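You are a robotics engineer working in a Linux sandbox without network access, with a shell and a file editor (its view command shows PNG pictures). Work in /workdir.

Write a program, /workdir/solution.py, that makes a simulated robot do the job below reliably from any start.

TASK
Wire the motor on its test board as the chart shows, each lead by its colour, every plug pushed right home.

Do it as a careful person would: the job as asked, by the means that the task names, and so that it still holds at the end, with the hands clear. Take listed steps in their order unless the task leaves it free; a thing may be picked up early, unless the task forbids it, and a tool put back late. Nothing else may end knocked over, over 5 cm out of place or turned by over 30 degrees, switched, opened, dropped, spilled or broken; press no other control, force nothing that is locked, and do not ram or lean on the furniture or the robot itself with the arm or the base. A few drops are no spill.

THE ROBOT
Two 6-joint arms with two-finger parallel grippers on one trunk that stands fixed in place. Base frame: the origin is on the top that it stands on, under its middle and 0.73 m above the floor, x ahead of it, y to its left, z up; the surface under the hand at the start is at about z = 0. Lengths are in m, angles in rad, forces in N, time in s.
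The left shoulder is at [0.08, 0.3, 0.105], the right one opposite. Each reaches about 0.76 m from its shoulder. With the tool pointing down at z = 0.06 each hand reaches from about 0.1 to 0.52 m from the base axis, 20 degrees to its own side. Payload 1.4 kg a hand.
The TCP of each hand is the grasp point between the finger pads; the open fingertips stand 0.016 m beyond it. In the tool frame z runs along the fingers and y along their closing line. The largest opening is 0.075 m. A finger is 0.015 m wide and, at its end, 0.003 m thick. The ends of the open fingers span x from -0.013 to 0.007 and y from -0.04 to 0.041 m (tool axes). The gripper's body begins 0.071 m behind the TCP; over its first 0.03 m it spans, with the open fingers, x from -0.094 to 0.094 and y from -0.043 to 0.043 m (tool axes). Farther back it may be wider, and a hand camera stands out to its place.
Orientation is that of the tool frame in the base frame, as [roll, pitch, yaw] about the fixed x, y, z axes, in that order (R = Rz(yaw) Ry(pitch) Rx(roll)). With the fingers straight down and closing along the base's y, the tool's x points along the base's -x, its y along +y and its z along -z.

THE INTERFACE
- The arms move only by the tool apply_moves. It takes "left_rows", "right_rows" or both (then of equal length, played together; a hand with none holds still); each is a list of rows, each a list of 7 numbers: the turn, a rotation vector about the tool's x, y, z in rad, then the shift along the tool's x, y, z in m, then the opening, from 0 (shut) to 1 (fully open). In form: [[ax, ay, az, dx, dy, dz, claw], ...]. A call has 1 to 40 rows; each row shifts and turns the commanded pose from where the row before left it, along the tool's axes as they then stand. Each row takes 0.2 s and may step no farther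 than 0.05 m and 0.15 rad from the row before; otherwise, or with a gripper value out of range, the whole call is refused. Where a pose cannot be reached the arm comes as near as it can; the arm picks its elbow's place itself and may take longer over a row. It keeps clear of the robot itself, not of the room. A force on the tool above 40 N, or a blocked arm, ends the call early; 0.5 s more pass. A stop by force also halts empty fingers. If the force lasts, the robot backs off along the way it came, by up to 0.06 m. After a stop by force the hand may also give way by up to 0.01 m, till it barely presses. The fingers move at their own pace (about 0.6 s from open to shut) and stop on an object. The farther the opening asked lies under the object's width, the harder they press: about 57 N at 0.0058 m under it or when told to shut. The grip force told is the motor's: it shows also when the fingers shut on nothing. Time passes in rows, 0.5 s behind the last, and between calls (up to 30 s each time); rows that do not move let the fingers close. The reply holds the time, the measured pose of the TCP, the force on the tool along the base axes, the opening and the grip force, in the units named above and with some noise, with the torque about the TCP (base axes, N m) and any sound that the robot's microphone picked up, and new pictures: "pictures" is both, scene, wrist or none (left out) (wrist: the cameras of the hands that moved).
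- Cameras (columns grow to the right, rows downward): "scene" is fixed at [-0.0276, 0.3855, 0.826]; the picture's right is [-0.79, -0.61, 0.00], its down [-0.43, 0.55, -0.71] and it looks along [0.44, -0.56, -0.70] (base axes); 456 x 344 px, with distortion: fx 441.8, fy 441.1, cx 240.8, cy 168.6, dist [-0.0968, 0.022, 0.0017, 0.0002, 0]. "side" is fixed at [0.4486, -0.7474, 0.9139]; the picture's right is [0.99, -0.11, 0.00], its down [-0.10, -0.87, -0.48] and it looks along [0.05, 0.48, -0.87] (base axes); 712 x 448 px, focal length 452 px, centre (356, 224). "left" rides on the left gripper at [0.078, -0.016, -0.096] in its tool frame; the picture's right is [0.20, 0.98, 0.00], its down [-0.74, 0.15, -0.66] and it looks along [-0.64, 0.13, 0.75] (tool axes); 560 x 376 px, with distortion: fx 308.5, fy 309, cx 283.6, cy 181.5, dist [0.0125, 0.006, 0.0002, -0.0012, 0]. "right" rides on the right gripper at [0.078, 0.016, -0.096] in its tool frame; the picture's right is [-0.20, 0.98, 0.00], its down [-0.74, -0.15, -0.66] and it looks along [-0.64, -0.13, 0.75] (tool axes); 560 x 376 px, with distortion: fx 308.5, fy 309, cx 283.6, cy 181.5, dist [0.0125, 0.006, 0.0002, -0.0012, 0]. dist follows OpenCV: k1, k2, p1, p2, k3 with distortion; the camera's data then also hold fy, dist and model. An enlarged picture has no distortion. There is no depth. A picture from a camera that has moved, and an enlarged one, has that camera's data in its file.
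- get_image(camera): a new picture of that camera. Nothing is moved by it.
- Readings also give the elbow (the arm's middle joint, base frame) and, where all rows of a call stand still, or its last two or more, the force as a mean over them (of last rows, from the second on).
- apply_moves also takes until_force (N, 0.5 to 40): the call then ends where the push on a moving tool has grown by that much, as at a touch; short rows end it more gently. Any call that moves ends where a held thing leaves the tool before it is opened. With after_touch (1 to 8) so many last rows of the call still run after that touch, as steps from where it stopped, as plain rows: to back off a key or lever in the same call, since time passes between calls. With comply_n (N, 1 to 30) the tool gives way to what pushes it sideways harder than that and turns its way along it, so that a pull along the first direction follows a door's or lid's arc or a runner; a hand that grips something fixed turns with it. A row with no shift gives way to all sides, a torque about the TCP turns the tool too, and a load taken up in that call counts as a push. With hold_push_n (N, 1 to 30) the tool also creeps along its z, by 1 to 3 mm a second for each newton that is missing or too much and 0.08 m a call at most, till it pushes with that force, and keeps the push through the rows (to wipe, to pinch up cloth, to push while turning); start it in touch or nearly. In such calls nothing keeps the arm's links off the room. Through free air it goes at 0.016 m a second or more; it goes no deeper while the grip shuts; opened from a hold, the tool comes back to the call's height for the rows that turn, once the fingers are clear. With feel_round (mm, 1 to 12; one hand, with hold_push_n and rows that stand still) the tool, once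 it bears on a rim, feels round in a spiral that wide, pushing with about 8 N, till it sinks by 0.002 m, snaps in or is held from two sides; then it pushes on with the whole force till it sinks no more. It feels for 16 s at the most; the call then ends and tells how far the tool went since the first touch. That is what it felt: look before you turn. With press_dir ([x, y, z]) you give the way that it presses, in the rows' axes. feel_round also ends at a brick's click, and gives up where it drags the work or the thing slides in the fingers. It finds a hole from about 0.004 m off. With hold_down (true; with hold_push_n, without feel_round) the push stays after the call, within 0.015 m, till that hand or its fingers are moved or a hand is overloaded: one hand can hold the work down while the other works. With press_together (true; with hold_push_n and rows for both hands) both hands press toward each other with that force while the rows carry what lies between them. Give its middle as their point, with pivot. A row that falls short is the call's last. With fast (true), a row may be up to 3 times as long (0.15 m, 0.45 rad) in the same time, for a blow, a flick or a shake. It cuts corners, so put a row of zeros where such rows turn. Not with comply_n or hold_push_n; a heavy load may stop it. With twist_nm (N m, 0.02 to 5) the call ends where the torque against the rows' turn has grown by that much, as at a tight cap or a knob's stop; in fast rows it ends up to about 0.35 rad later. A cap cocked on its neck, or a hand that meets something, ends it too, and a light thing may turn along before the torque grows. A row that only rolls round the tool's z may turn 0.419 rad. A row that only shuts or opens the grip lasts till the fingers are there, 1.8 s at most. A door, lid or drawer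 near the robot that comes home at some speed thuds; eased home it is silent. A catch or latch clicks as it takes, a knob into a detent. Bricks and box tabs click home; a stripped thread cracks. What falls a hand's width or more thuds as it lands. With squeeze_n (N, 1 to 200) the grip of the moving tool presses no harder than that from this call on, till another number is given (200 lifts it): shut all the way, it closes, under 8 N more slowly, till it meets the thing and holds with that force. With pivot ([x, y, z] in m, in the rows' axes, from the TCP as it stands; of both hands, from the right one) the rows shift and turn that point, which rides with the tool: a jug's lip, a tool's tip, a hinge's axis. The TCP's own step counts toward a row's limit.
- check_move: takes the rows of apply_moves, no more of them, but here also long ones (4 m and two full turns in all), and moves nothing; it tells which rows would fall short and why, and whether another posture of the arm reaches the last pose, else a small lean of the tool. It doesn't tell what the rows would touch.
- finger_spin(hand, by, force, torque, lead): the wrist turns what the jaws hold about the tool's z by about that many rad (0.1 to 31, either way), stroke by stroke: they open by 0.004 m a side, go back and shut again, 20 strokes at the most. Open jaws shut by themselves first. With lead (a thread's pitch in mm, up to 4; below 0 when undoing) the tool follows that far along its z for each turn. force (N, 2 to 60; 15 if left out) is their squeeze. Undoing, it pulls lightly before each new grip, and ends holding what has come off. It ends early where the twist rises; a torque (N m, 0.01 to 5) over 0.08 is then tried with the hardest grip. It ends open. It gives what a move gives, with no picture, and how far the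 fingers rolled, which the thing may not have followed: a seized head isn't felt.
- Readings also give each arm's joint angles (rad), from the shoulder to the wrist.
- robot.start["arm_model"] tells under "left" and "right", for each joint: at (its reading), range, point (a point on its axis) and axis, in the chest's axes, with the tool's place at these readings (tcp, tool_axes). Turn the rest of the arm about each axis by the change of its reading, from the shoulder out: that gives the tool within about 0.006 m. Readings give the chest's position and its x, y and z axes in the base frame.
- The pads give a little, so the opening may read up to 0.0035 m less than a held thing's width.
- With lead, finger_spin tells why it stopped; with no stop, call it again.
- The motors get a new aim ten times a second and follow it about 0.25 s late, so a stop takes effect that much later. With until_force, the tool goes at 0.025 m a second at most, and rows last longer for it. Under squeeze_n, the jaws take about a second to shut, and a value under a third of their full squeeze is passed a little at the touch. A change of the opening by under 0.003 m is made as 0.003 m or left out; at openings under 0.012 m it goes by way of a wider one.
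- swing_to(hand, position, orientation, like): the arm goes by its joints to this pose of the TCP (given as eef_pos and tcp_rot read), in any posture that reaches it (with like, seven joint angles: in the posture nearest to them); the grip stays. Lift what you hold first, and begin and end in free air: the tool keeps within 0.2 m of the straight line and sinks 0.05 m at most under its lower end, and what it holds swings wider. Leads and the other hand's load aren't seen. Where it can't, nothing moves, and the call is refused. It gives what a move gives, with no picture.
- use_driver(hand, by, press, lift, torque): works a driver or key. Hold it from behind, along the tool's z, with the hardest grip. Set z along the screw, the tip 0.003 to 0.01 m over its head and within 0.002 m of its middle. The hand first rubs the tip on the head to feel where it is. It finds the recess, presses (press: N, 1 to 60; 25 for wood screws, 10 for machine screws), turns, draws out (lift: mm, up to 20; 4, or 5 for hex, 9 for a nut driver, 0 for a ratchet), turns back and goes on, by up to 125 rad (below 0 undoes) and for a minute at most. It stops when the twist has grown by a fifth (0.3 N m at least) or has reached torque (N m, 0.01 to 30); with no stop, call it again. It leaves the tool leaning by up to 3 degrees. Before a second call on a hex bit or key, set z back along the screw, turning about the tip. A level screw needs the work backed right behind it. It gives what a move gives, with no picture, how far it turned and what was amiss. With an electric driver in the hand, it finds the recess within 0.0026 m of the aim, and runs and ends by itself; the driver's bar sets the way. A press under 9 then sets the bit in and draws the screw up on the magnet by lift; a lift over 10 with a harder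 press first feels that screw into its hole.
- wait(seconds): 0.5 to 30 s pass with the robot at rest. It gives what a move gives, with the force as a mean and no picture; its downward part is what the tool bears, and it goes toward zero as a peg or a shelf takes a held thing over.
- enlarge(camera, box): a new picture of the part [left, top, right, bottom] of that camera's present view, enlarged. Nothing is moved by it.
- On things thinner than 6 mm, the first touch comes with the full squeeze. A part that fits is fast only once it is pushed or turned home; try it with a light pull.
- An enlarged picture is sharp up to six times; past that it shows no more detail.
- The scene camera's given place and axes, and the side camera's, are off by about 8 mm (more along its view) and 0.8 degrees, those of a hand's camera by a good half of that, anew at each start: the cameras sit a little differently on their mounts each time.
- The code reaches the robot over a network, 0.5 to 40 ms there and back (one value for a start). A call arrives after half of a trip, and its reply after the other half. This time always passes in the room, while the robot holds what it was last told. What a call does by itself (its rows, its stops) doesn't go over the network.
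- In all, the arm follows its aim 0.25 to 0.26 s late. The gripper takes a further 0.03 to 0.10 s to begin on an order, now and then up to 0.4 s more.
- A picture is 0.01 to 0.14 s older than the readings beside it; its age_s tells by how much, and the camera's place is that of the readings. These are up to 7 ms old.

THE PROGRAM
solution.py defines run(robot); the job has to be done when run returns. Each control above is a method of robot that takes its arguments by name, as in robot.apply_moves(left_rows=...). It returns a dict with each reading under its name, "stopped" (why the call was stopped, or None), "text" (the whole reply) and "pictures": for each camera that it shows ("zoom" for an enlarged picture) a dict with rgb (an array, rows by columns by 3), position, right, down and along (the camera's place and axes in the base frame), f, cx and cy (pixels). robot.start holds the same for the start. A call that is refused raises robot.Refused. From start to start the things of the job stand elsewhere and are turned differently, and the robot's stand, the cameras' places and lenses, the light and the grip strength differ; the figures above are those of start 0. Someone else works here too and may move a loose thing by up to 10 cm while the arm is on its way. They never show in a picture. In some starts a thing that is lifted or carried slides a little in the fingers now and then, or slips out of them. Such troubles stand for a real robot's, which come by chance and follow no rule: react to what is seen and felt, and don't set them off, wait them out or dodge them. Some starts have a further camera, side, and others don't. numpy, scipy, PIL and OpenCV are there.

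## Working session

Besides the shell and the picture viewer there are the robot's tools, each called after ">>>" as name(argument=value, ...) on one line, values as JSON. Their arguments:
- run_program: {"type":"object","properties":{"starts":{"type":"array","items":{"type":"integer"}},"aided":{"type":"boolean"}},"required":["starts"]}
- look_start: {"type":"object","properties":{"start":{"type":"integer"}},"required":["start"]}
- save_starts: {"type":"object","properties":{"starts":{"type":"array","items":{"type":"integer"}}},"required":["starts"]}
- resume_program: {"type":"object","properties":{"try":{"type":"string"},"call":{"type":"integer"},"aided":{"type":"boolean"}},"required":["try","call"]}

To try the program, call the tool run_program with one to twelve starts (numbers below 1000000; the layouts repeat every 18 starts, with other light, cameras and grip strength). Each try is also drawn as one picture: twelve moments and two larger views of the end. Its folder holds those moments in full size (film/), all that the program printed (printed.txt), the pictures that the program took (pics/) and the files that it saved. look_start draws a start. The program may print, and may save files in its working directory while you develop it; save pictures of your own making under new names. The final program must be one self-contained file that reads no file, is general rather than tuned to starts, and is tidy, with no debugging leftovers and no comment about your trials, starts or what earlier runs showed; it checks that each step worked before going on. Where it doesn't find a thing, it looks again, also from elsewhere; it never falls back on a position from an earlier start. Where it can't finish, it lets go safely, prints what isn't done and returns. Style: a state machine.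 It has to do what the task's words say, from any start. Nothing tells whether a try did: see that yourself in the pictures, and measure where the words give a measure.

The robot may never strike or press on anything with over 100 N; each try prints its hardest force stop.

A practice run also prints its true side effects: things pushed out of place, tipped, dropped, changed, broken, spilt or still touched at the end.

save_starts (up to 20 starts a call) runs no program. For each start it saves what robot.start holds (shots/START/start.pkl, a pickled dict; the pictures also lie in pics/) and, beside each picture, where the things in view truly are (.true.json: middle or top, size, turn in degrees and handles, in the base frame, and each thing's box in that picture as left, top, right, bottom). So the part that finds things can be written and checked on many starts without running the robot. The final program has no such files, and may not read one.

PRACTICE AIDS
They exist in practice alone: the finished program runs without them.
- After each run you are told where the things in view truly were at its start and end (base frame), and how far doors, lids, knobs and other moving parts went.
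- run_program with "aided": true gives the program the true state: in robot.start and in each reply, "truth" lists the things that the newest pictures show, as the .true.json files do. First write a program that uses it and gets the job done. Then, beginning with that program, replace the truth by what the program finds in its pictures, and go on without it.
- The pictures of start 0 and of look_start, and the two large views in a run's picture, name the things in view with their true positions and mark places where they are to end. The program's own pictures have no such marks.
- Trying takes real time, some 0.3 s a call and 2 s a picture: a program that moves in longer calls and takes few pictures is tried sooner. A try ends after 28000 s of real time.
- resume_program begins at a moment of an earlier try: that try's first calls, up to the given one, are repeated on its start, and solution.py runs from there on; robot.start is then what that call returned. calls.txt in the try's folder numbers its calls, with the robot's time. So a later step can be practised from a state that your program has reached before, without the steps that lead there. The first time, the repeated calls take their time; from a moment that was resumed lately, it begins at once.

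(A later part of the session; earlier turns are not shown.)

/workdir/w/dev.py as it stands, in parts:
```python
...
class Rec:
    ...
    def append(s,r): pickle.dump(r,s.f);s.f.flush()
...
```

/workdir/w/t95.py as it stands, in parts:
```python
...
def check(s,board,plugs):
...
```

>>> run_program(starts=[226,227,228,229,230,231,232,233,236,252])

```text
start 226: the program ran to its end; ended at 1640 s after 1516 calls; force stops 0; side effects: none; picture: runs/069_start226/film.png
truly, at the start (base frame, m): brown lead middle [0.428, -0.277, 0.002]; brown plug middle [0.394, -0.168, 0.006], turned 14.0 degrees; brown plug middle [0.43, -0.163, 0.006], turned 10.0 degrees; blue lead middle [0.139, -0.177, 0.002]; blue plug middle [0.124, -0.063, 0.006], turned 1.0 degrees; blue plug middle [0.16, -0.064, 0.006], turned 1.0 degrees; green lead middle [0.502, -0.275, 0.002]; green plug middle [0.495, -0.16, 0.006], turned 0.0 degrees; green plug middle [0.531, -0.164, 0.006], turned -4.0 degrees; red lead middle [0.33, -0.227, 0.002]; red plug middle [0.314, -0.114, 0.006], turned 71.0 degrees; red plug middle [0.35, -0.114, 0.006], turned 174.0 degrees; white lead middle [0.226, -0.206, 0.002]; white plug middle [0.224, -0.091, 0.006], turned -2.0 degrees; white plug middle [0.26, -0.096, 0.006], turned -6.0 degrees; motor test board middle [0.273, 0.171, 0.048], turned -83.0 degrees
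truly, at the end (base frame, m): brown lead middle [0.283, 0.179, 0.087]; brown plug middle [0.234, 0.204, 0.061], turned 170.0 degrees; brown plug middle [0.27, 0.279, 0.061], turned 124.0 degrees; blue lead middle [0.216, 0.281, 0.076]; blue plug middle [0.226, 0.274, 0.061], turned 98.0 degrees; blue plug middle [0.19, 0.198, 0.061], turned -143.0 degrees; green lead middle [0.244, 0.227, 0.075]; green plug middle [0.181, 0.269, 0.061], turned -131.0 degrees; green plug middle [0.195, 0.154, 0.061], turned 0.0 degrees; red lead middle [0.298, 0.086, 0.078]; red plug middle [0.254, 0.042, 0.061], turned 139.0 degrees; red plug middle [0.245, 0.115, 0.061], turned 95.0 degrees; white lead middle [0.261, 0.08, 0.079]; white plug middle [0.209, 0.036, 0.061], turned 121.0 degrees; white plug middle [0.2, 0.11, 0.061], turned 107.0 degrees; motor test board middle [0.273, 0.171, 0.048], turned -83.0 degrees
Trouble in rear: a move was stopped: stopped in row 4 (left hand): the held thing left the tool; the commanded pose is now the measured one

start 227: the program ran to its end; ended at 1761 s after 1610 calls; force stops 1, the hardest at 40 N; side effects: none; picture: runs/069_start227/film.png
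truly, at the start (base frame, m): brown lead middle [0.416, -0.27, 0.002]; brown plug middle [0.389, -0.158, 0.006], turned 10.0 degrees; brown plug middle [0.425, -0.156, 0.006], turned 6.0 degrees; blue lead middle [0.233, -0.16, 0.002]; blue plug middle [0.213, -0.048, 0.006], turned 5.0 degrees; blue plug middle [0.248, -0.045, 0.006], turned 5.0 degrees; green lead middle [0.564, -0.196, 0.002]; green plug middle [0.507, -0.096, 0.006], turned 26.0 degrees; green plug middle [0.541, -0.084, 0.006], turned 22.0 degrees; red lead middle [0.344, -0.164, 0.004]; red plug middle [0.375, -0.052, 0.006], turned -29.0 degrees; red plug middle [0.407, -0.07, 0.006], turned -30.0 degrees; white lead middle [0.32, -0.272, 0.002]; white plug middle [0.261, -0.174, 0.006], turned 26.0 degrees; white plug middle [0.294, -0.16, 0.006], turned 23.0 degrees; wiring chart middle [0.526, 0.219, 0.133], turned -93.0 degrees
truly, at the end (base frame, m): brown lead middle [0.299, 0.203, 0.097]; brown plug middle [0.264, 0.285, 0.061], turned -31.0 degrees; brown plug middle [0.227, 0.21, 0.061], turned 179.0 degrees; blue lead middle [0.242, 0.193, 0.097]; blue plug middle [0.22, 0.281, 0.061], turned -38.0 degrees; blue plug middle [0.182, 0.205, 0.061], turned -143.0 degrees; green lead middle [0.226, 0.198, 0.074]; green plug middle [0.175, 0.276, 0.061], turned 126.0 degrees; green plug middle [0.187, 0.161, 0.061], turned -33.0 degrees; red lead middle [0.226, 0.091, 0.069]; red plug middle [0.244, 0.048, 0.061], turned 131.0 degrees; red plug middle [0.236, 0.122, 0.061], turned 149.0 degrees; white lead middle [0.259, 0.067, 0.103]; white plug middle [0.191, 0.117, 0.061], turned -151.0 degrees; white plug middle [0.199, 0.043, 0.061], turned 115.0 degrees; motor test board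 middle [0.266, 0.177, 0.048], turned -84.0 degrees
Trouble in lay: a move was stopped: stopped in row 7 (left hand): the force on the tool passed its limit at 40 N (the readings are from after the stop); the commanded pose is now the measured one
Trouble in rear: a move was stopped: stopped in row 12 (left hand): the held thing left the tool; the commanded pose is now the measured one

start 228: the program ran to its end; ended at 1367 s after 1280 calls; force stops 0; side effects: none; picture: runs/069_start228/film.png
truly, at the start (base frame, m): brown lead middle [0.376, -0.208, 0.003]; brown plug middle [0.357, -0.094, 0.006], turned 179.0 degrees; brown plug middle [0.393, -0.096, 0.006], turned -179.0 degrees; blue lead middle [0.274, -0.248, 0.004]; blue plug middle [0.193, -0.166, 0.006], turned -170.0 degrees; blue plug middle [0.223, -0.145, 0.006], turned -146.0 degrees; green lead middle [0.554, -0.283, 0.002]; green plug middle [0.586, -0.173, 0.006], turned -19.0 degrees; green plug middle [0.618, -0.188, 0.006], turned -23.0 degrees; red lead middle [0.422, -0.297, 0.002]; red plug middle [0.363, -0.198, 0.006], turned 18.0 degrees; red plug middle [0.411, -0.182, 0.006], turned -168.0 degrees; white lead middle [0.256, -0.279, 0.004]; white plug middle [0.276, -0.166, 0.006], turned 146.0 degrees; white plug middle [0.311, -0.178, 0.006], turned 160.0 degrees; motor test board middle [0.341, 0.121, 0.048], turned -92.0 degrees
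truly, at the end (base frame, m): brown lead middle [0.393, 0.159, 0.097]; brown plug middle [0.308, 0.159, 0.061], turned 174.0 degrees; brown plug middle [0.356, 0.229, 0.061], turned -177.0 degrees; blue lead middle [0.305, 0.226, 0.074]; blue plug middle [0.311, 0.23, 0.061], turned -175.0 degrees; blue plug middle [0.263, 0.161, 0.061], turned -179.0 degrees; green lead middle [0.239, 0.208, 0.072]; green plug middle [0.266, 0.232, 0.061], turned 173.0 degrees; green plug middle [0.261, 0.117, 0.061], turned 11.0 degrees; red lead middle [0.361, 0.008, 0.087]; red plug middle [0.304, 0.071, 0.061], turned -103.0 degrees; red plug middle [0.301, -0.003, 0.061], turned -47.0 degrees; white lead middle [0.251, -0.006, 0.07]; white plug middle [0.259, 0.072, 0.061], turned -101.0 degrees; white plug middle [0.256, -0.001, 0.061], turned 108.0 degrees; motor test board middle [0.341, 0.121, 0.048], turned -92.0 degrees

start 229: the program ran to its end; ended at 1331 s after 1214 calls; force stops 0; side effects: none; picture: runs/069_start229/film.png
truly, at the start (base frame, m): brown lead middle [0.406, -0.268, 0.002]; brown plug middle [0.396, -0.154, 0.006], turned 2.0 degrees; brown plug middle [0.432, -0.157, 0.006], turned -2.0 degrees; blue lead middle [0.194, -0.201, 0.003]; blue plug middle [0.134, -0.103, 0.006], turned 23.0 degrees; blue plug middle [0.167, -0.09, 0.006], turned 21.0 degrees; green lead middle [0.532, -0.261, 0.002]; green plug middle [0.486, -0.156, 0.006], turned 21.0 degrees; green plug middle [0.52, -0.147, 0.006], turned 17.0 degrees; red lead middle [0.359, -0.196, 0.002]; red plug middle [0.343, -0.082, 0.006], turned 62.0 degrees; red plug middle [0.379, -0.083, 0.006], turned 173.0 degrees; white lead middle [0.239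, -0.214, 0.003]; white plug middle [0.227, -0.1, 0.006], turned 1.0 degrees; white plug middle [0.262, -0.102, 0.006], turned -3.0 degrees; motor test board middle [0.292, 0.136, 0.048], turned -90.0 degrees
truly, at the end (base frame, m): brown lead middle [0.337, 0.167, 0.096]; brown plug middle [0.257, 0.173, 0.061], turned 143.0 degrees; brown plug middle [0.303, 0.244, 0.061], turned -130.0 degrees; blue lead middle [0.29, 0.169, 0.099]; blue plug middle [0.212, 0.174, 0.061], turned 169.0 degrees; blue plug middle [0.258, 0.244, 0.061], turned -150.0 degrees; green lead middle [0.253, 0.227, 0.092]; green plug middle [0.212, 0.129, 0.061], turned 157.0 degrees; green plug middle [0.213, 0.245, 0.061], turned -24.0 degrees; red lead middle [0.31, 0.024, 0.087]; red plug middle [0.256, 0.01, 0.061], turned 128.0 degrees; red plug middle [0.257, 0.084, 0.061], turned 87.0 degrees; white lead middle [0.271, 0.037, 0.092]; white plug middle [0.211, 0.011, 0.061], turned 113.0 degrees; white plug middle [0.212, 0.085, 0.061], turned 19.0 degrees; motor test board middle [0.292, 0.136, 0.048], turned -90.0 degrees

start 230: the program ran to its end; ended at 1402 s after 1319 calls; force stops 0; side effects: none; picture: runs/069_start230/film.png
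truly, at the start (base frame, m): brown lead middle [0.418, -0.198, 0.002]; brown plug middle [0.401, -0.086, 0.006], turned 3.0 degrees; brown plug middle [0.436, -0.083, 0.006], turned 0.0 degrees; blue lead middle [0.219, -0.167, 0.003]; blue plug middle [0.186, -0.066, 0.006], turned 26.0 degrees; blue plug middle [0.219, -0.05, 0.006], turned 20.0 degrees; green lead middle [0.498, -0.212, 0.002]; green plug middle [0.505, -0.098, 0.006], turned -7.0 degrees; green plug middle [0.541, -0.106, 0.006], turned -11.0 degrees; red lead middle [0.359, -0.281, 0.002]; red plug middle [0.33, -0.167, 0.006], turned 12.0 degrees; red plug middle [0.351, -0.172, 0.006], turned -170.0 degrees; white lead middle [0.255, -0.283, 0.002]; white plug middle [0.24, -0.169, 0.006], turned -1.0 degrees; white plug middle [0.276, -0.17, 0.006], turned 0.0 degrees; wiring chart middle [0.545, 0.192, 0.133], turned -92.0 degrees
truly, at the end (base frame, m): brown lead middle [0.306, 0.184, 0.1]; brown plug middle [0.24, 0.21, 0.061], turned 178.0 degrees; brown plug middle [0.29, 0.277, 0.061], turned 123.0 degrees; blue lead middle [0.257, 0.214, 0.096]; blue plug middle [0.195, 0.213, 0.061], turned -139.0 degrees; blue plug middle [0.246, 0.281, 0.061], turned -71.0 degrees; green lead middle [0.212, 0.262, 0.086]; green plug middle [0.201, 0.284, 0.061], turned 82.0 degrees; green plug middle [0.191, 0.169, 0.061], turned -18.0 degrees; red lead middle [0.286, 0.061, 0.079]; red plug middle [0.226, 0.047, 0.061], turned 126.0 degrees; red plug middle [0.232, 0.121, 0.061], turned 54.0 degrees; white lead middle [0.231, 0.063, 0.091]; white plug middle [0.187, 0.125, 0.061], turned -113.0 degrees; white plug middle [0.181, 0.051, 0.061], turned 148.0 degrees; motor test board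 middle [0.271, 0.17, 0.048], turned -95.0 degrees

start 231: the program ran to its end; ended at 1454 s after 1300 calls; force stops 0; side effects: none; picture: runs/069_start231/film.png
truly, at the start (base frame, m): brown lead middle [0.476, -0.311, 0.003]; brown plug middle [0.437, -0.2, 0.006], turned 52.0 degrees; brown plug middle [0.487, -0.196, 0.007], turned 93.0 degrees; blue lead middle [0.182, -0.297, 0.002]; blue plug middle [0.219, -0.189, 0.006], turned -25.0 degrees; blue plug middle [0.251, -0.205, 0.006], turned -25.0 degrees; green lead middle [0.648, -0.265, 0.002]; green plug middle [0.586, -0.168, 0.006], turned 29.0 degrees; green plug middle [0.619, -0.154, 0.006], turned 25.0 degrees; red lead middle [0.478, -0.195, 0.002]; red plug middle [0.396, -0.116, 0.006], turned -147.0 degrees; red plug middle [0.424, -0.094, 0.006], turned -146.0 degrees; white lead middle [0.285, -0.221, 0.002]; white plug middle [0.278, -0.106, 0.006], turned 0.0 degrees; white plug middle [0.314, -0.11, 0.006], turned -4.0 degrees; motor test board middle [0.302, 0.12, 0.048], turned -88.0 degrees
truly, at the end (base frame, m): brown lead middle [0.341, 0.146, 0.1]; brown plug middle [0.266, 0.156, 0.061], turned 152.0 degrees; brown plug middle [0.309, 0.228, 0.061], turned -158.0 degrees; blue lead middle [0.288, 0.158, 0.082]; blue plug middle [0.221, 0.155, 0.061], turned 156.0 degrees; blue plug middle [0.264, 0.227, 0.061], turned 37.0 degrees; green lead middle [0.203, 0.183, 0.074]; green plug middle [0.222, 0.11, 0.061], turned -164.0 degrees; green plug middle [0.219, 0.226, 0.061], turned -1.0 degrees; red lead middle [0.256, 0.027, 0.075]; red plug middle [0.269, 0.067, 0.061], turned -95.0 degrees; red plug middle [0.271, -0.007, 0.061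], turned 130.0 degrees; white lead middle [0.281, 0.024, 0.082]; white plug middle [0.226, -0.008, 0.061], turned 113.0 degrees; white plug middle [0.224, 0.066, 0.061], turned 50.0 degrees; motor test board middle [0.302, 0.12, 0.048], turned -88.0 degrees
Trouble in approach: the plug is not where it was

start 232: the program ran to its end; ended at 2365 s after 2029 calls; force stops 0; side effects: none; picture: runs/069_start232/film.png
truly, at the start (base frame, m): brown lead middle [0.44, -0.284, 0.002]; brown plug middle [0.468, -0.174, 0.006], turned -17.0 degrees; brown plug middle [0.48, -0.178, 0.006], turned 128.0 degrees; blue lead middle [0.162, -0.228, 0.002]; blue plug middle [0.169, -0.113, 0.006], turned -10.0 degrees; blue plug middle [0.204, -0.121, 0.006], turned -10.0 degrees; green lead middle [0.55, -0.308, 0.002]; green plug middle [0.556, -0.193, 0.006], turned -6.0 degrees; green plug middle [0.591, -0.201, 0.006], turned -10.0 degrees; red lead middle [0.425, -0.328, 0.006]; red plug middle [0.398, -0.215, 0.006], turned -156.0 degrees; red plug middle [0.423, -0.222, 0.008], turned 127.0 degrees; white lead middle [0.33, -0.236, 0.002]; white plug middle [0.26, -0.148, 0.006], turned 89.0 degrees; white plug middle [0.289, -0.126, 0.006], turned 32.0 degrees; motor test board middle [0.299, 0.119, 0.048], turned -92.0 degrees
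truly, at the end (base frame, m): brown lead middle [0.336, 0.14, 0.1]; brown plug middle [0.313, 0.226, 0.061], turned 62.0 degrees; brown plug middle [0.265, 0.157, 0.061], turned -180.0 degrees; blue lead middle [0.298, 0.152, 0.101]; blue plug middle [0.22, 0.159, 0.061], turned 155.0 degrees; blue plug middle [0.268, 0.228, 0.061], turned -141.0 degrees; green lead middle [0.209, 0.188, 0.075]; green plug middle [0.218, 0.114, 0.061], turned -166.0 degrees; green plug middle [0.223, 0.23, 0.061], turned 10.0 degrees; red lead middle [0.317, 0.028, 0.076]; red plug middle [0.259, -0.006, 0.061], turned 128.0 degrees; red plug middle [0.262, 0.068, 0.061], turned 91.0 degrees; white lead middle [0.271, 0.024, 0.085]; white plug middle [0.214, -0.004, 0.061], turned 109.0 degrees; white plug middle [0.217, 0.07, 0.061], turned 45.0 degrees; motor test board middle [0.299, 0.119, 0.048], turned -92.0 degrees
Trouble in hover: the plug is gone from the fingers
Trouble in pick: a move was stopped: stopped in row 7 (left hand): the held thing left the tool; the commanded pose is now the measured one
Trouble in plan: the brown plug is out of reach
Trouble in plan: the brown plug is out of reach
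Trouble in plan: the brown plug is out of reach
Trouble in approach: the plug is not where it was
Trouble in approach: the plug is not where it was
Trouble in plan: the brown plug is out of reach
Trouble in plan: the brown plug is out of reach
Trouble in plan: the brown plug is out of reach
Trouble in plan: the brown plug is out of reach
Trouble in pick: the grip missed the plug
Trouble in approach: the plug is not where it was
Trouble in approach: the plug is not where it was
Trouble in approach: the plug is not where it was
Trouble in pick: the grip missed the plug

start 233: the program ran to its end; ended at 1476 s after 1347 calls; force stops 0; side effects: none; picture: runs/069_start233/film.png
truly, at the start (base frame, m): brown lead middle [0.392, -0.247, 0.004]; brown plug middle [0.398, -0.132, 0.006], turned -9.0 degrees; brown plug middle [0.433, -0.141, 0.006], turned -11.0 degrees; blue lead middle [0.135, -0.175, 0.002]; blue plug middle [0.126, -0.061, 0.006], turned -2.0 degrees; blue plug middle [0.162, -0.064, 0.006], turned -2.0 degrees; green lead middle [0.46, -0.228, 0.002]; green plug middle [0.472, -0.113, 0.006], turned 160.0 degrees; green plug middle [0.506, -0.124, 0.006], turned -9.0 degrees; red lead middle [0.388, -0.175, 0.002]; red plug middle [0.374, -0.067, 0.006], turned 171.0 degrees; red plug middle [0.409, -0.058, 0.006], turned 17.0 degrees; white lead middle [0.221, -0.197, 0.002]; white plug middle [0.22, -0.082, 0.006], turned -3.0 degrees; white plug middle [0.256, -0.088, 0.006], turned -7.0 degrees; wiring chart middle [0.549, 0.158, 0.133], turned -85.0 degrees
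truly, at the end (base frame, m): brown lead middle [0.292, 0.196, 0.099]; brown plug middle [0.215, 0.201, 0.061], turned 176.0 degrees; brown plug middle [0.252, 0.277, 0.061], turned -168.0 degrees; blue lead middle [0.229, 0.183, 0.095]; blue plug middle [0.17, 0.196, 0.061], turned -158.0 degrees; blue plug middle [0.207, 0.272, 0.061], turned 145.0 degrees; green lead middle [0.214, 0.196, 0.08]; green plug middle [0.163, 0.267, 0.061], turned -102.0 degrees; green plug middle [0.175, 0.152, 0.061], turned -17.0 degrees; red lead middle [0.277, 0.087, 0.075]; red plug middle [0.233, 0.039, 0.061], turned 140.0 degrees; red plug middle [0.225, 0.113, 0.061], turned 67.0 degrees; white lead middle [0.24, 0.069, 0.084]; white plug middle [0.188, 0.034, 0.061], turned 122.0 degrees; white plug middle [0.18, 0.108, 0.061], turned 59.0 degrees; motor test board middle [0.254, 0.168, 0.048], turned -84.0 degrees

start 236: the program ran to its end; ended at 1611 s after 1483 calls; force stops 0; side effects: none; picture: runs/069_start236/film.png
truly, at the start (base frame, m): brown lead middle [0.399, -0.294, 0.002]; brown plug middle [0.405, -0.181, 0.006], turned -6.0 degrees; brown plug middle [0.418, -0.183, 0.006], turned 173.0 degrees; blue lead middle [0.151, -0.247, 0.002]; blue plug middle [0.144, -0.132, 0.006], turned -3.0 degrees; blue plug middle [0.18, -0.135, 0.006], turned -3.0 degrees; green lead middle [0.482, -0.227, 0.002]; green plug middle [0.485, -0.115, 0.006], turned 164.0 degrees; green plug middle [0.52, -0.116, 0.006], turned 165.0 degrees; red lead middle [0.381, -0.189, 0.004]; red plug middle [0.371, -0.085, 0.006], turned 11.0 degrees; red plug middle [0.406, -0.076, 0.006], turned -162.0 degrees; white lead middle [0.34, -0.169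, 0.002]; white plug middle [0.279, -0.072, 0.006], turned 29.0 degrees; white plug middle [0.312, -0.058, 0.006], turned 26.0 degrees; wiring chart middle [0.539, 0.192, 0.133], turned -90.0 degrees
truly, at the end (base frame, m): brown lead middle [0.306, 0.204, 0.097]; brown plug middle [0.264, 0.273, 0.061], turned -23.0 degrees; brown plug middle [0.229, 0.197, 0.061], turned -3.0 degrees; blue lead middle [0.252, 0.225, 0.07]; blue plug middle [0.219, 0.267, 0.061], turned 140.0 degrees; blue plug middle [0.185, 0.19, 0.061], turned 180.0 degrees; green lead middle [0.237, 0.215, 0.1]; green plug middle [0.191, 0.146, 0.061], turned -180.0 degrees; green plug middle [0.175, 0.261, 0.061], turned -105.0 degrees; red lead middle [0.287, 0.082, 0.078]; red plug middle [0.252, 0.035, 0.061], turned 142.0 degrees; red plug middle [0.241, 0.108, 0.061], turned 115.0 degrees; white lead middle [0.257, 0.06, 0.084]; white plug middle [0.207, 0.029, 0.061], turned 114.0 degrees; white plug middle [0.197, 0.102, 0.061], turned 37.0 degrees; motor test board middle [0.269, 0.165, 0.048], turned -82.0 degrees
Trouble in approach: a place is out of reach
Trouble in pick: the fingers do not get down to the plug

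start 252: the program ran to its end; ended at 1261 s after 1219 calls; force stops 0; side effects: none; picture: runs/069_start252/film.png
truly, at the start (base frame, m): brown lead middle [0.694, -0.322, 0.002]; brown plug middle [0.597, -0.26, 0.006], turned 55.0 degrees; brown plug middle [0.621, -0.233, 0.006], turned 50.0 degrees; blue lead middle [0.467, -0.482, 0.002]; blue plug middle [0.357, -0.451, 0.006], turned 67.0 degrees; blue plug middle [0.372, -0.418, 0.006], turned 67.0 degrees; green lead middle [0.72, -0.214, 0.002]; green plug middle [0.657, -0.118, 0.006], turned 30.0 degrees; green plug middle [0.69, -0.103, 0.006], turned 26.0 degrees; red lead middle [0.623, -0.364, 0.002]; red plug middle [0.53, -0.297, 0.006], turned 117.0 degrees; red plug middle [0.555, -0.272, 0.006], turned -141.0 degrees; white lead middle [0.555, -0.437, 0.002]; white plug middle [0.476, -0.354, 0.006], turned 41.0 degrees; white plug middle [0.505, -0.334, 0.006], turned 37.0 degrees; motor test board middle [0.353, -0.159, 0.048], turned -47.0 degrees
truly, at the end (base frame, m): brown lead middle [0.358, -0.135, 0.104]; brown plug middle [0.286, -0.073, 0.061], turned -27.0 degrees; brown plug middle [0.302, -0.156, 0.061], turned -133.0 degrees; blue lead middle [0.331, -0.154, 0.1]; blue plug middle [0.27, -0.187, 0.061], turned 173.0 degrees; blue plug middle [0.254, -0.104, 0.061], turned 143.0 degrees; green lead middle [0.224, -0.172, 0.083]; green plug middle [0.3, -0.219, 0.061], turned -109.0 degrees; green plug middle [0.221, -0.135, 0.061], turned 12.0 degrees; red lead middle [0.445, -0.22, 0.082]; red plug middle [0.414, -0.274, 0.061], turned 170.0 degrees; red plug middle [0.363, -0.22, 0.061], turned 127.0 degrees; white lead middle [0.408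, -0.261, 0.086]; white plug middle [0.381, -0.305, 0.061], turned 164.0 degrees; white plug middle [0.331, -0.251, 0.061], turned 82.0 degrees; motor test board middle [0.353, -0.159, 0.048], turned -47.0 degrees
```

```bash
cd /workdir/w; cat > t105.py <<'EOF'
from t95 import check
check(226,(273,171,-83),[234,204,270,279,226,274,190,198,181,269,195,154,254,42,245,115,209,36,200,110])
check(227,(266,177,-84),[264,285,227,210,220,281,182,205,175,276,187,161,244,48,236,122,191,117,199,43])
check(228,(341,121,-92),[308,159,356,229,311,230,263,161,266,232,261,117,304,71,301,-3,259,72,256,-1])
check(229,(292,136,-90),[257,173,303,244,212,174,258,244,212,129,213,245,256,10,257,84,211,11,212,85])
check(230,(271,170,-95),[240,210,290,277,195,213,246,281,201,284,191,169,226,47,232,121,187,125,181,51])
check(231,(302,120,-88),[266,156,309,228,221,155,264,227,222,110,219,226,269,67,271,-7,226,-8,224,66])
check(232,(299,119,-92),[313,226,265,157,220,159,268,228,218,114,223,230,259,-6,262,68,214,-4,217,70])
check(233,(254,168,-84),[215,201,252,277,170,196,207,272,163,267,175,152,233,39,225,113,188,34,180,108])
check(236,(269,165,-82),[264,273,229,197,219,267,185,190,191,146,175,261,252,35,241,108,207,29,197,102])
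check(252,(353,-159,-47),[286,-73,302,-156,270,-187,254,-104,300,-219,221,-135,414,-274,363,-220,381,-305,331,-251])
EOF
python3 t105.py; ls ../runs/069_start232 ../runs/069_start232/film; cat ../runs/069_start232/printed.txt
```

```text
226 wired as chart worst offset mm 1.7
227 wired as chart worst offset mm 1.4
228 wired as chart worst offset mm 2.0
229 wired as chart worst offset mm 1.7
230 wired as chart worst offset mm 1.8
231 wired as chart worst offset mm 1.7
232 wired as chart worst offset mm 1.7
233 wired as chart worst offset mm 1.1
236 wired as chart worst offset mm 1.5
252 wired as chart worst offset mm 1.8
../runs/069_start232:
calls.txt
film
film.png
pics
printed.txt
solution.py

../runs/069_start232/film:
00_0s.png
01_47s.png
02_121s.png
03_197s.png
04_311s.png
05_602s.png
06_754s.png
07_1044s.png
08_1290s.png
09_1591s.png
10_2172s.png
11_2365s.png
Trouble in hover: the plug is gone from the fingers
Trouble in pick: a move was stopped: stopped in row 7 (left hand): the held thing left the tool; the commanded pose is now the measured one
Trouble in plan: the brown plug is out of reach
Trouble in plan: the brown plug is out of reach
Trouble in plan: the brown plug is out of reach
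Trouble in approach: the plug is not where it was
Trouble in approach: the plug is not where it was
Trouble in plan: the brown plug is out of reach
Trouble in plan: the brown plug is out of reach
Trouble in plan: the brown plug is out of reach
Trouble in plan: the brown plug is out of reach
Trouble in pick: the grip missed the plug
Trouble in approach: the plug is not where it was
Trouble in approach: the plug is not where it was
Trouble in approach: the plug is not where it was
Trouble in pick: the grip missed the plug
```

View /workdir/runs/069_start232/film.png

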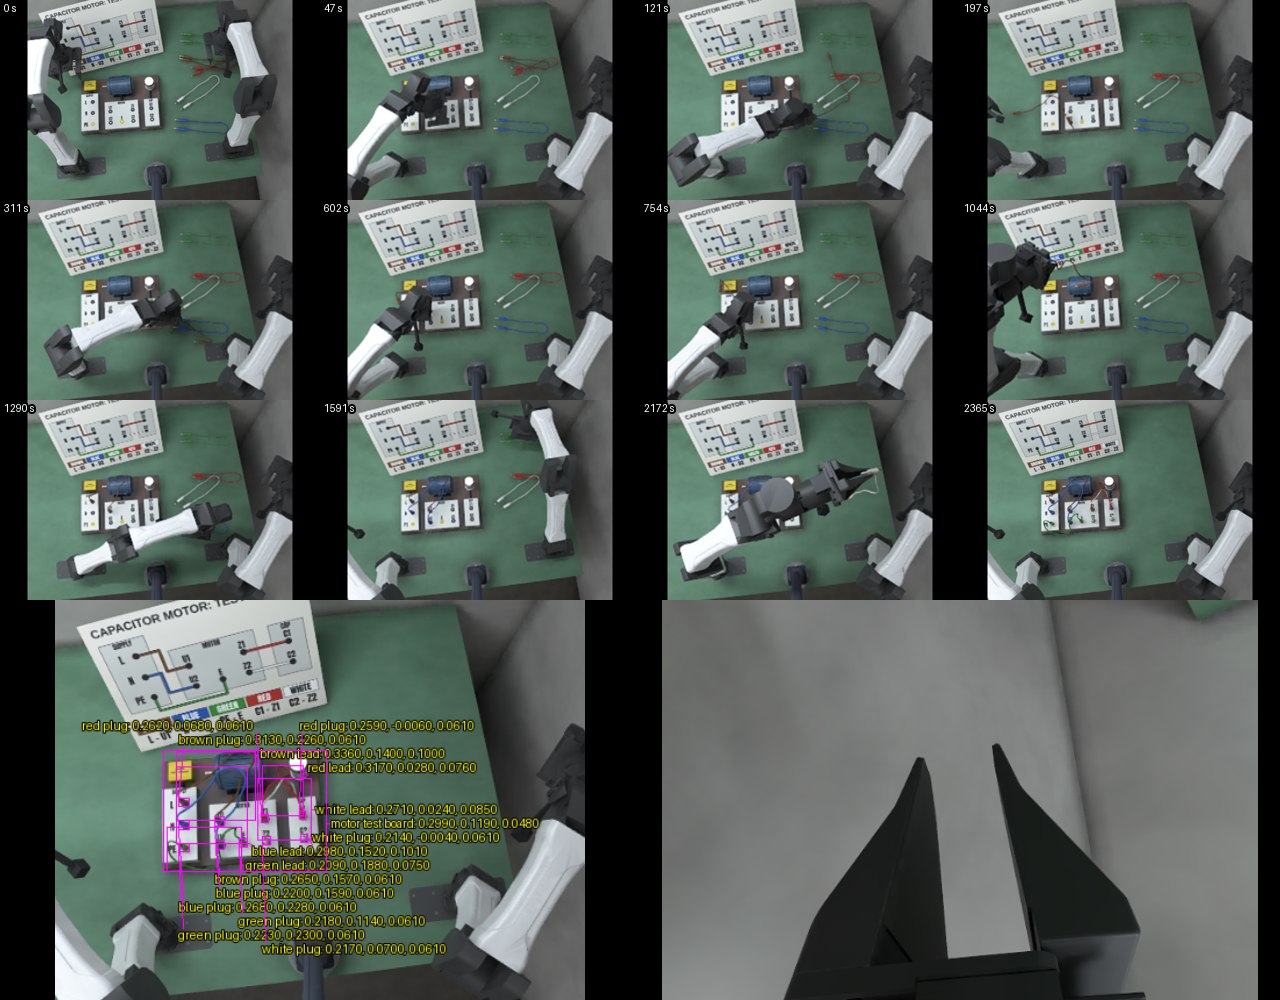

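```bash
cd /workdir/runs/069_start232; ls pics | wc -l; ls pics | grep png | head -400 | tr '\n' ' ' | cut -c1-3000; echo; head -c 1500 calls.txt; grep -n "left the tool" calls.txt | cut -c1-200 | head
```

```text
610
000_left.png 000_right.png 000_scene.png 000_side.png 001_scene.png 013_left.png 016_left.png 020_left.png 023_left.png 027_left.png 031_left.png 035_left.png 038_left.png 042_left.png 046_left.png 050_left.png 055_left.png 059_left.png 062_left.png 066_left.png 071_left.png 074_left.png 075_zoom.png 079_left.png 080_zoom.png 081_zoom.png 1015_zoom.png 1018_zoom.png 1029_zoom.png 1032_zoom.png 1033_left.png 1063_left.png 1064_zoom.png 1069_left.png 1073_left.png 1074_zoom.png 1077_left.png 1078_zoom.png 1115_zoom.png 1118_zoom.png 1147_zoom.png 1151_zoom.png 1152_left.png 1176_left.png 1177_zoom.png 1182_left.png 1185_left.png 1186_zoom.png 1189_left.png 1190_zoom.png 1225_zoom.png 1228_zoom.png 122_zoom.png 1239_zoom.png 1242_zoom.png 1243_left.png 1267_left.png 1268_zoom.png 126_zoom.png 1274_left.png 1282_right.png 1285_right.png 1288_right.png 1291_right.png 1294_right.png 1297_right.png 1300_right.png 1303_right.png 1306_right.png 1309_right.png 1312_right.png 1316_right.png 1319_right.png 1322_right.png 1325_right.png 1328_right.png 1331_right.png 1334_right.png 1337_right.png 1338_zoom.png 1341_right.png 1342_zoom.png 1346_right.png 1347_zoom.png 1371_left.png 1374_left.png 1375_zoom.png 1378_left.png 1379_zoom.png 1411_zoom.png 1415_zoom.png 1442_zoom.png 1445_zoom.png 1446_left.png 1474_left.png 1475_zoom.png 1480_left.png 1483_left.png 1484_zoom.png 1487_left.png 1488_zoom.png 1507_left.png 1510_left.png 1511_zoom.png 1514_left.png 1515_zoom.png 1547_zoom.png 1550_zoom.png 1562_zoom.png 1565_zoom.png 1566_left.png 1601_left.png 1602_zoom.png 1607_left.png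 1610_left.png 1611_zoom.png 1614_left.png 1615_zoom.png 161_left.png 1647_left.png 1650_left.png 1651_zoom.png 1654_left.png 1655_zoom.png 165_left.png 168_left.png 1693_zoom.png 1696_zoom.png 169_zoom.png 1723_zoom.png 1726_zoom.png 1727_left.png 172_left.png 173_zoom.png 1751_left.png 1752_zoom.png 1757_left.png 1760_left.png 1761_zoom.png 1764_left.png 1765_zoom.png 1795_zoom.png 1798_zoom.png 1801_zoom.png 1804_zoom.png 1805_left.png 1837_left.png 1838_zoom.png 1843_left.png 1846_left.png 1847_zoom.png 1850_left.png 1851_zoom.png 1884_zoom.png 1887_zoom.png 1912_zoom.png 1915_zoom.png 1916_left.png 191_left.png 1945_left.png 1946_zoom.png 194_left.png 1951_left.png 1954_left.png 1955_zoom.png 1959_left.png 1960_zoom.png 1977_left.png 1980_left.png 1981_zoom.png 1984_left.png 1985_zoom.png 198_left.png 199_zoom.png 2024_zoom.png 2027_zoom.png 202_left.png 2030_zoom.png 2033_zoom.png 2034_left.png 203_zoom.png 2075_left.png 2076_zoom.png 2081_left.png 2082_zoom.png 2083_zoom.png 2084_zoom.png 2085_zoom.png 2088_left.png 2089_zoom.png 2090_zoom.png 2091_zoom.png 2094_left.png 2095_zoom.png 2096_zoom.png 2097_zoom.png 268_zoom.png 271_zoom.png 299_zoom.png 302_zoom.png 303_left.png 340_left.png 341_zoom.png 346_left.png 349_left.png 353_left.png 356_left.png 359_left.png 362_left.png 366_left.png 369_left.png 372_left.png 375_left.png 378_left.png 382_left.png 386_left.png 389_left.png

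1 0.1 s get_image
2 3.9 s swing_to
3 3.9 s check_move
4 6.0 s apply_moves
5 6.8 s swing_to
6 6.8 s check_move
7 9.3 s apply_moves
8 10.4 s swing_to
9 10.4 s check_move
10 13.9 s apply_moves
11 13.9 s get_image
12 14.4 s check_move
13 17.7 s apply_moves
14 17.8 s get_image
15 18.4 s check_move
16 21.7 s apply_moves
17 21.8 s get_image
18 22.8 s check_move
19 26.5 s apply_moves
20 26.5 s get_image
21 27.7 s check_move
22 32.6 s apply_moves
23 32.7 s get_image
24 33.3 s check_move
25 36.8 s apply_moves
26 36.8 s get_image
27 37.9 s check_move
28 41.4 s apply_moves
29 41.5 s get_image
30 42.8 s check_move
31 46.0 s apply_moves
32 46.0 s get_image
33 47.3 s check_move
34 49.8 s apply_moves
35 49.8 s get_image
36 52.6 s check_move
37 55.5 s apply_moves
38 55.5 s get_image
39 58.1 s check_move
40 62.5 s apply_moves
41 62.5 s get_image
42 63.9 s check_move
43 69.0 s apply_moves
44 69.0 s get_image
45 71.0 s check_move
46 74.3 s apply_moves
47 74.3 s get_image
48 75.9 s check_move
49 79.0 s apply_moves
50 79.1 s get_image
51 80.6 s check_move
52 85.5 s apply_moves
53 85.5 s get_image
54 86.8 s check_move
55 91.9 s apply_moves
56 91.9 s get_image
57 92.8 s check_move
58 95.1 s apply_moves
59 95.1 s get_image
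60 95.7 s enlarge
61 96.3 s check_move
62 98.4 s apply_moves
63 98.4 s get_image
64 99.2 s enlarge
65 99.7 s enlarge
66 99.9 s check_move
67 101.1 s apply_moves
68 101.1 s check_move
69 102.2 s apply_moves
70 102.2 s check_move
71 104.5 s apply_moves
72 106.3 s apply_moves
73 108.0
```

```bash
cd /workdir; python3 - <<'EOF'
import cv2,numpy as np,glob
fs=sorted(glob.glob('runs/069_start232/film/*.png'))[3:9]
ims=[cv2.imread(f) for f in fs];print(ims[0].shape)
ims=[cv2.resize(i,(640,int(640*i.shape[0]/i.shape[1]))) for i in ims]
cv2.imwrite('w/a.png',np.vstack([np.hstack(ims[:3]),np.hstack(ims[3:])]))
EOF
```

```text
(400, 640, 3)
```

View /workdir/w/a.png

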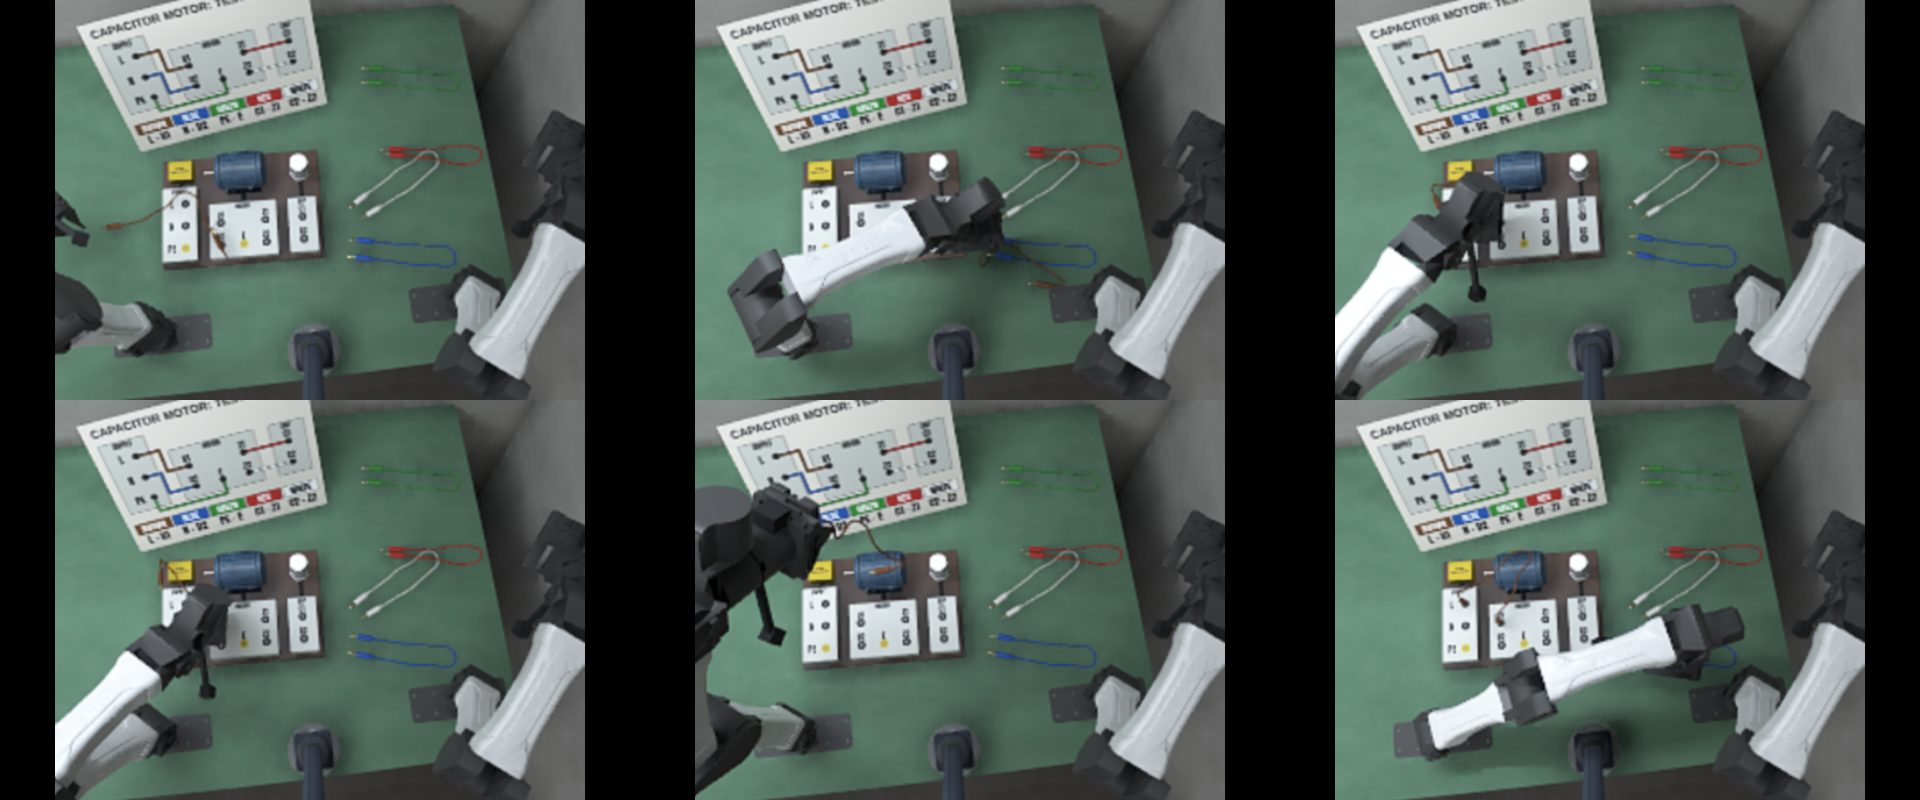

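```bash
cd /workdir; python3 - <<'EOF'
import cv2,numpy as np,glob,os
fs=[(int(os.path.basename(f).split('_')[0]),f) for f in glob.glob('runs/069_start232/pics/*_left.png')]
fs=[x for x in sorted(fs) if 300<=x[0]<=1035]
print(len(fs),[x[0] for x in fs])
zs=sorted(int(os.path.basename(f).split('_')[0]) for f in glob.glob('runs/069_start232/pics/*_zoom.png'))
print([z for z in zs if 260<z<1035])
EOF
```

```text
75 [303, 340, 346, 349, 353, 356, 359, 362, 366, 369, 372, 375, 378, 382, 386, 389, 392, 395, 399, 402, 405, 408, 411, 417, 471, 497, 504, 507, 510, 514, 518, 522, 525, 528, 534, 595, 622, 628, 631, 634, 637, 640, 644, 647, 650, 653, 656, 661, 720, 754, 761, 764, 767, 771, 797, 800, 805, 808, 811, 817, 873, 904, 910, 913, 916, 919, 924, 927, 931, 952, 955, 958, 962, 966, 1033]
[268, 271, 299, 302, 341, 418, 467, 470, 498, 511, 519, 535, 585, 588, 591, 594, 623, 662, 716, 719, 755, 768, 772, 801, 812, 818, 869, 872, 905, 920, 921, 928, 932, 963, 967, 1015, 1018, 1029, 1032]
```

```bash
cd /workdir; cat > w/sheet.py <<'EOF'
import cv2,numpy as np,glob,os,sys
run,cols,w=sys.argv[1],int(sys.argv[2]),int(sys.argv[3]);ims=[]
for n in sys.argv[4:]:
    f=glob.glob(f'/workdir/runs/{run}/pics/{int(n):03d}_*.png')[0];i=cv2.imread(f);i=cv2.resize(i,(w,w*376//560),interpolation=cv2.INTER_AREA)
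    cv2.putText(i,n,(4,16),0,.55,(0,255,255),2);ims.append(i)
while len(ims)%cols:ims.append(ims[0]*0)
cv2.imwrite('/workdir/w/a.png',np.vstack([np.hstack(ims[k:k+cols]) for k in range(0,len(ims),cols)]))
EOF
python3 w/sheet.py 069_start232 5 384 340 346 349 362 386 411 497 504 507 510 514 518 622 628 634 754 761 767 771 797 800 805 811 904 910 919 927 955 962 966
```

```text
(no output)
```

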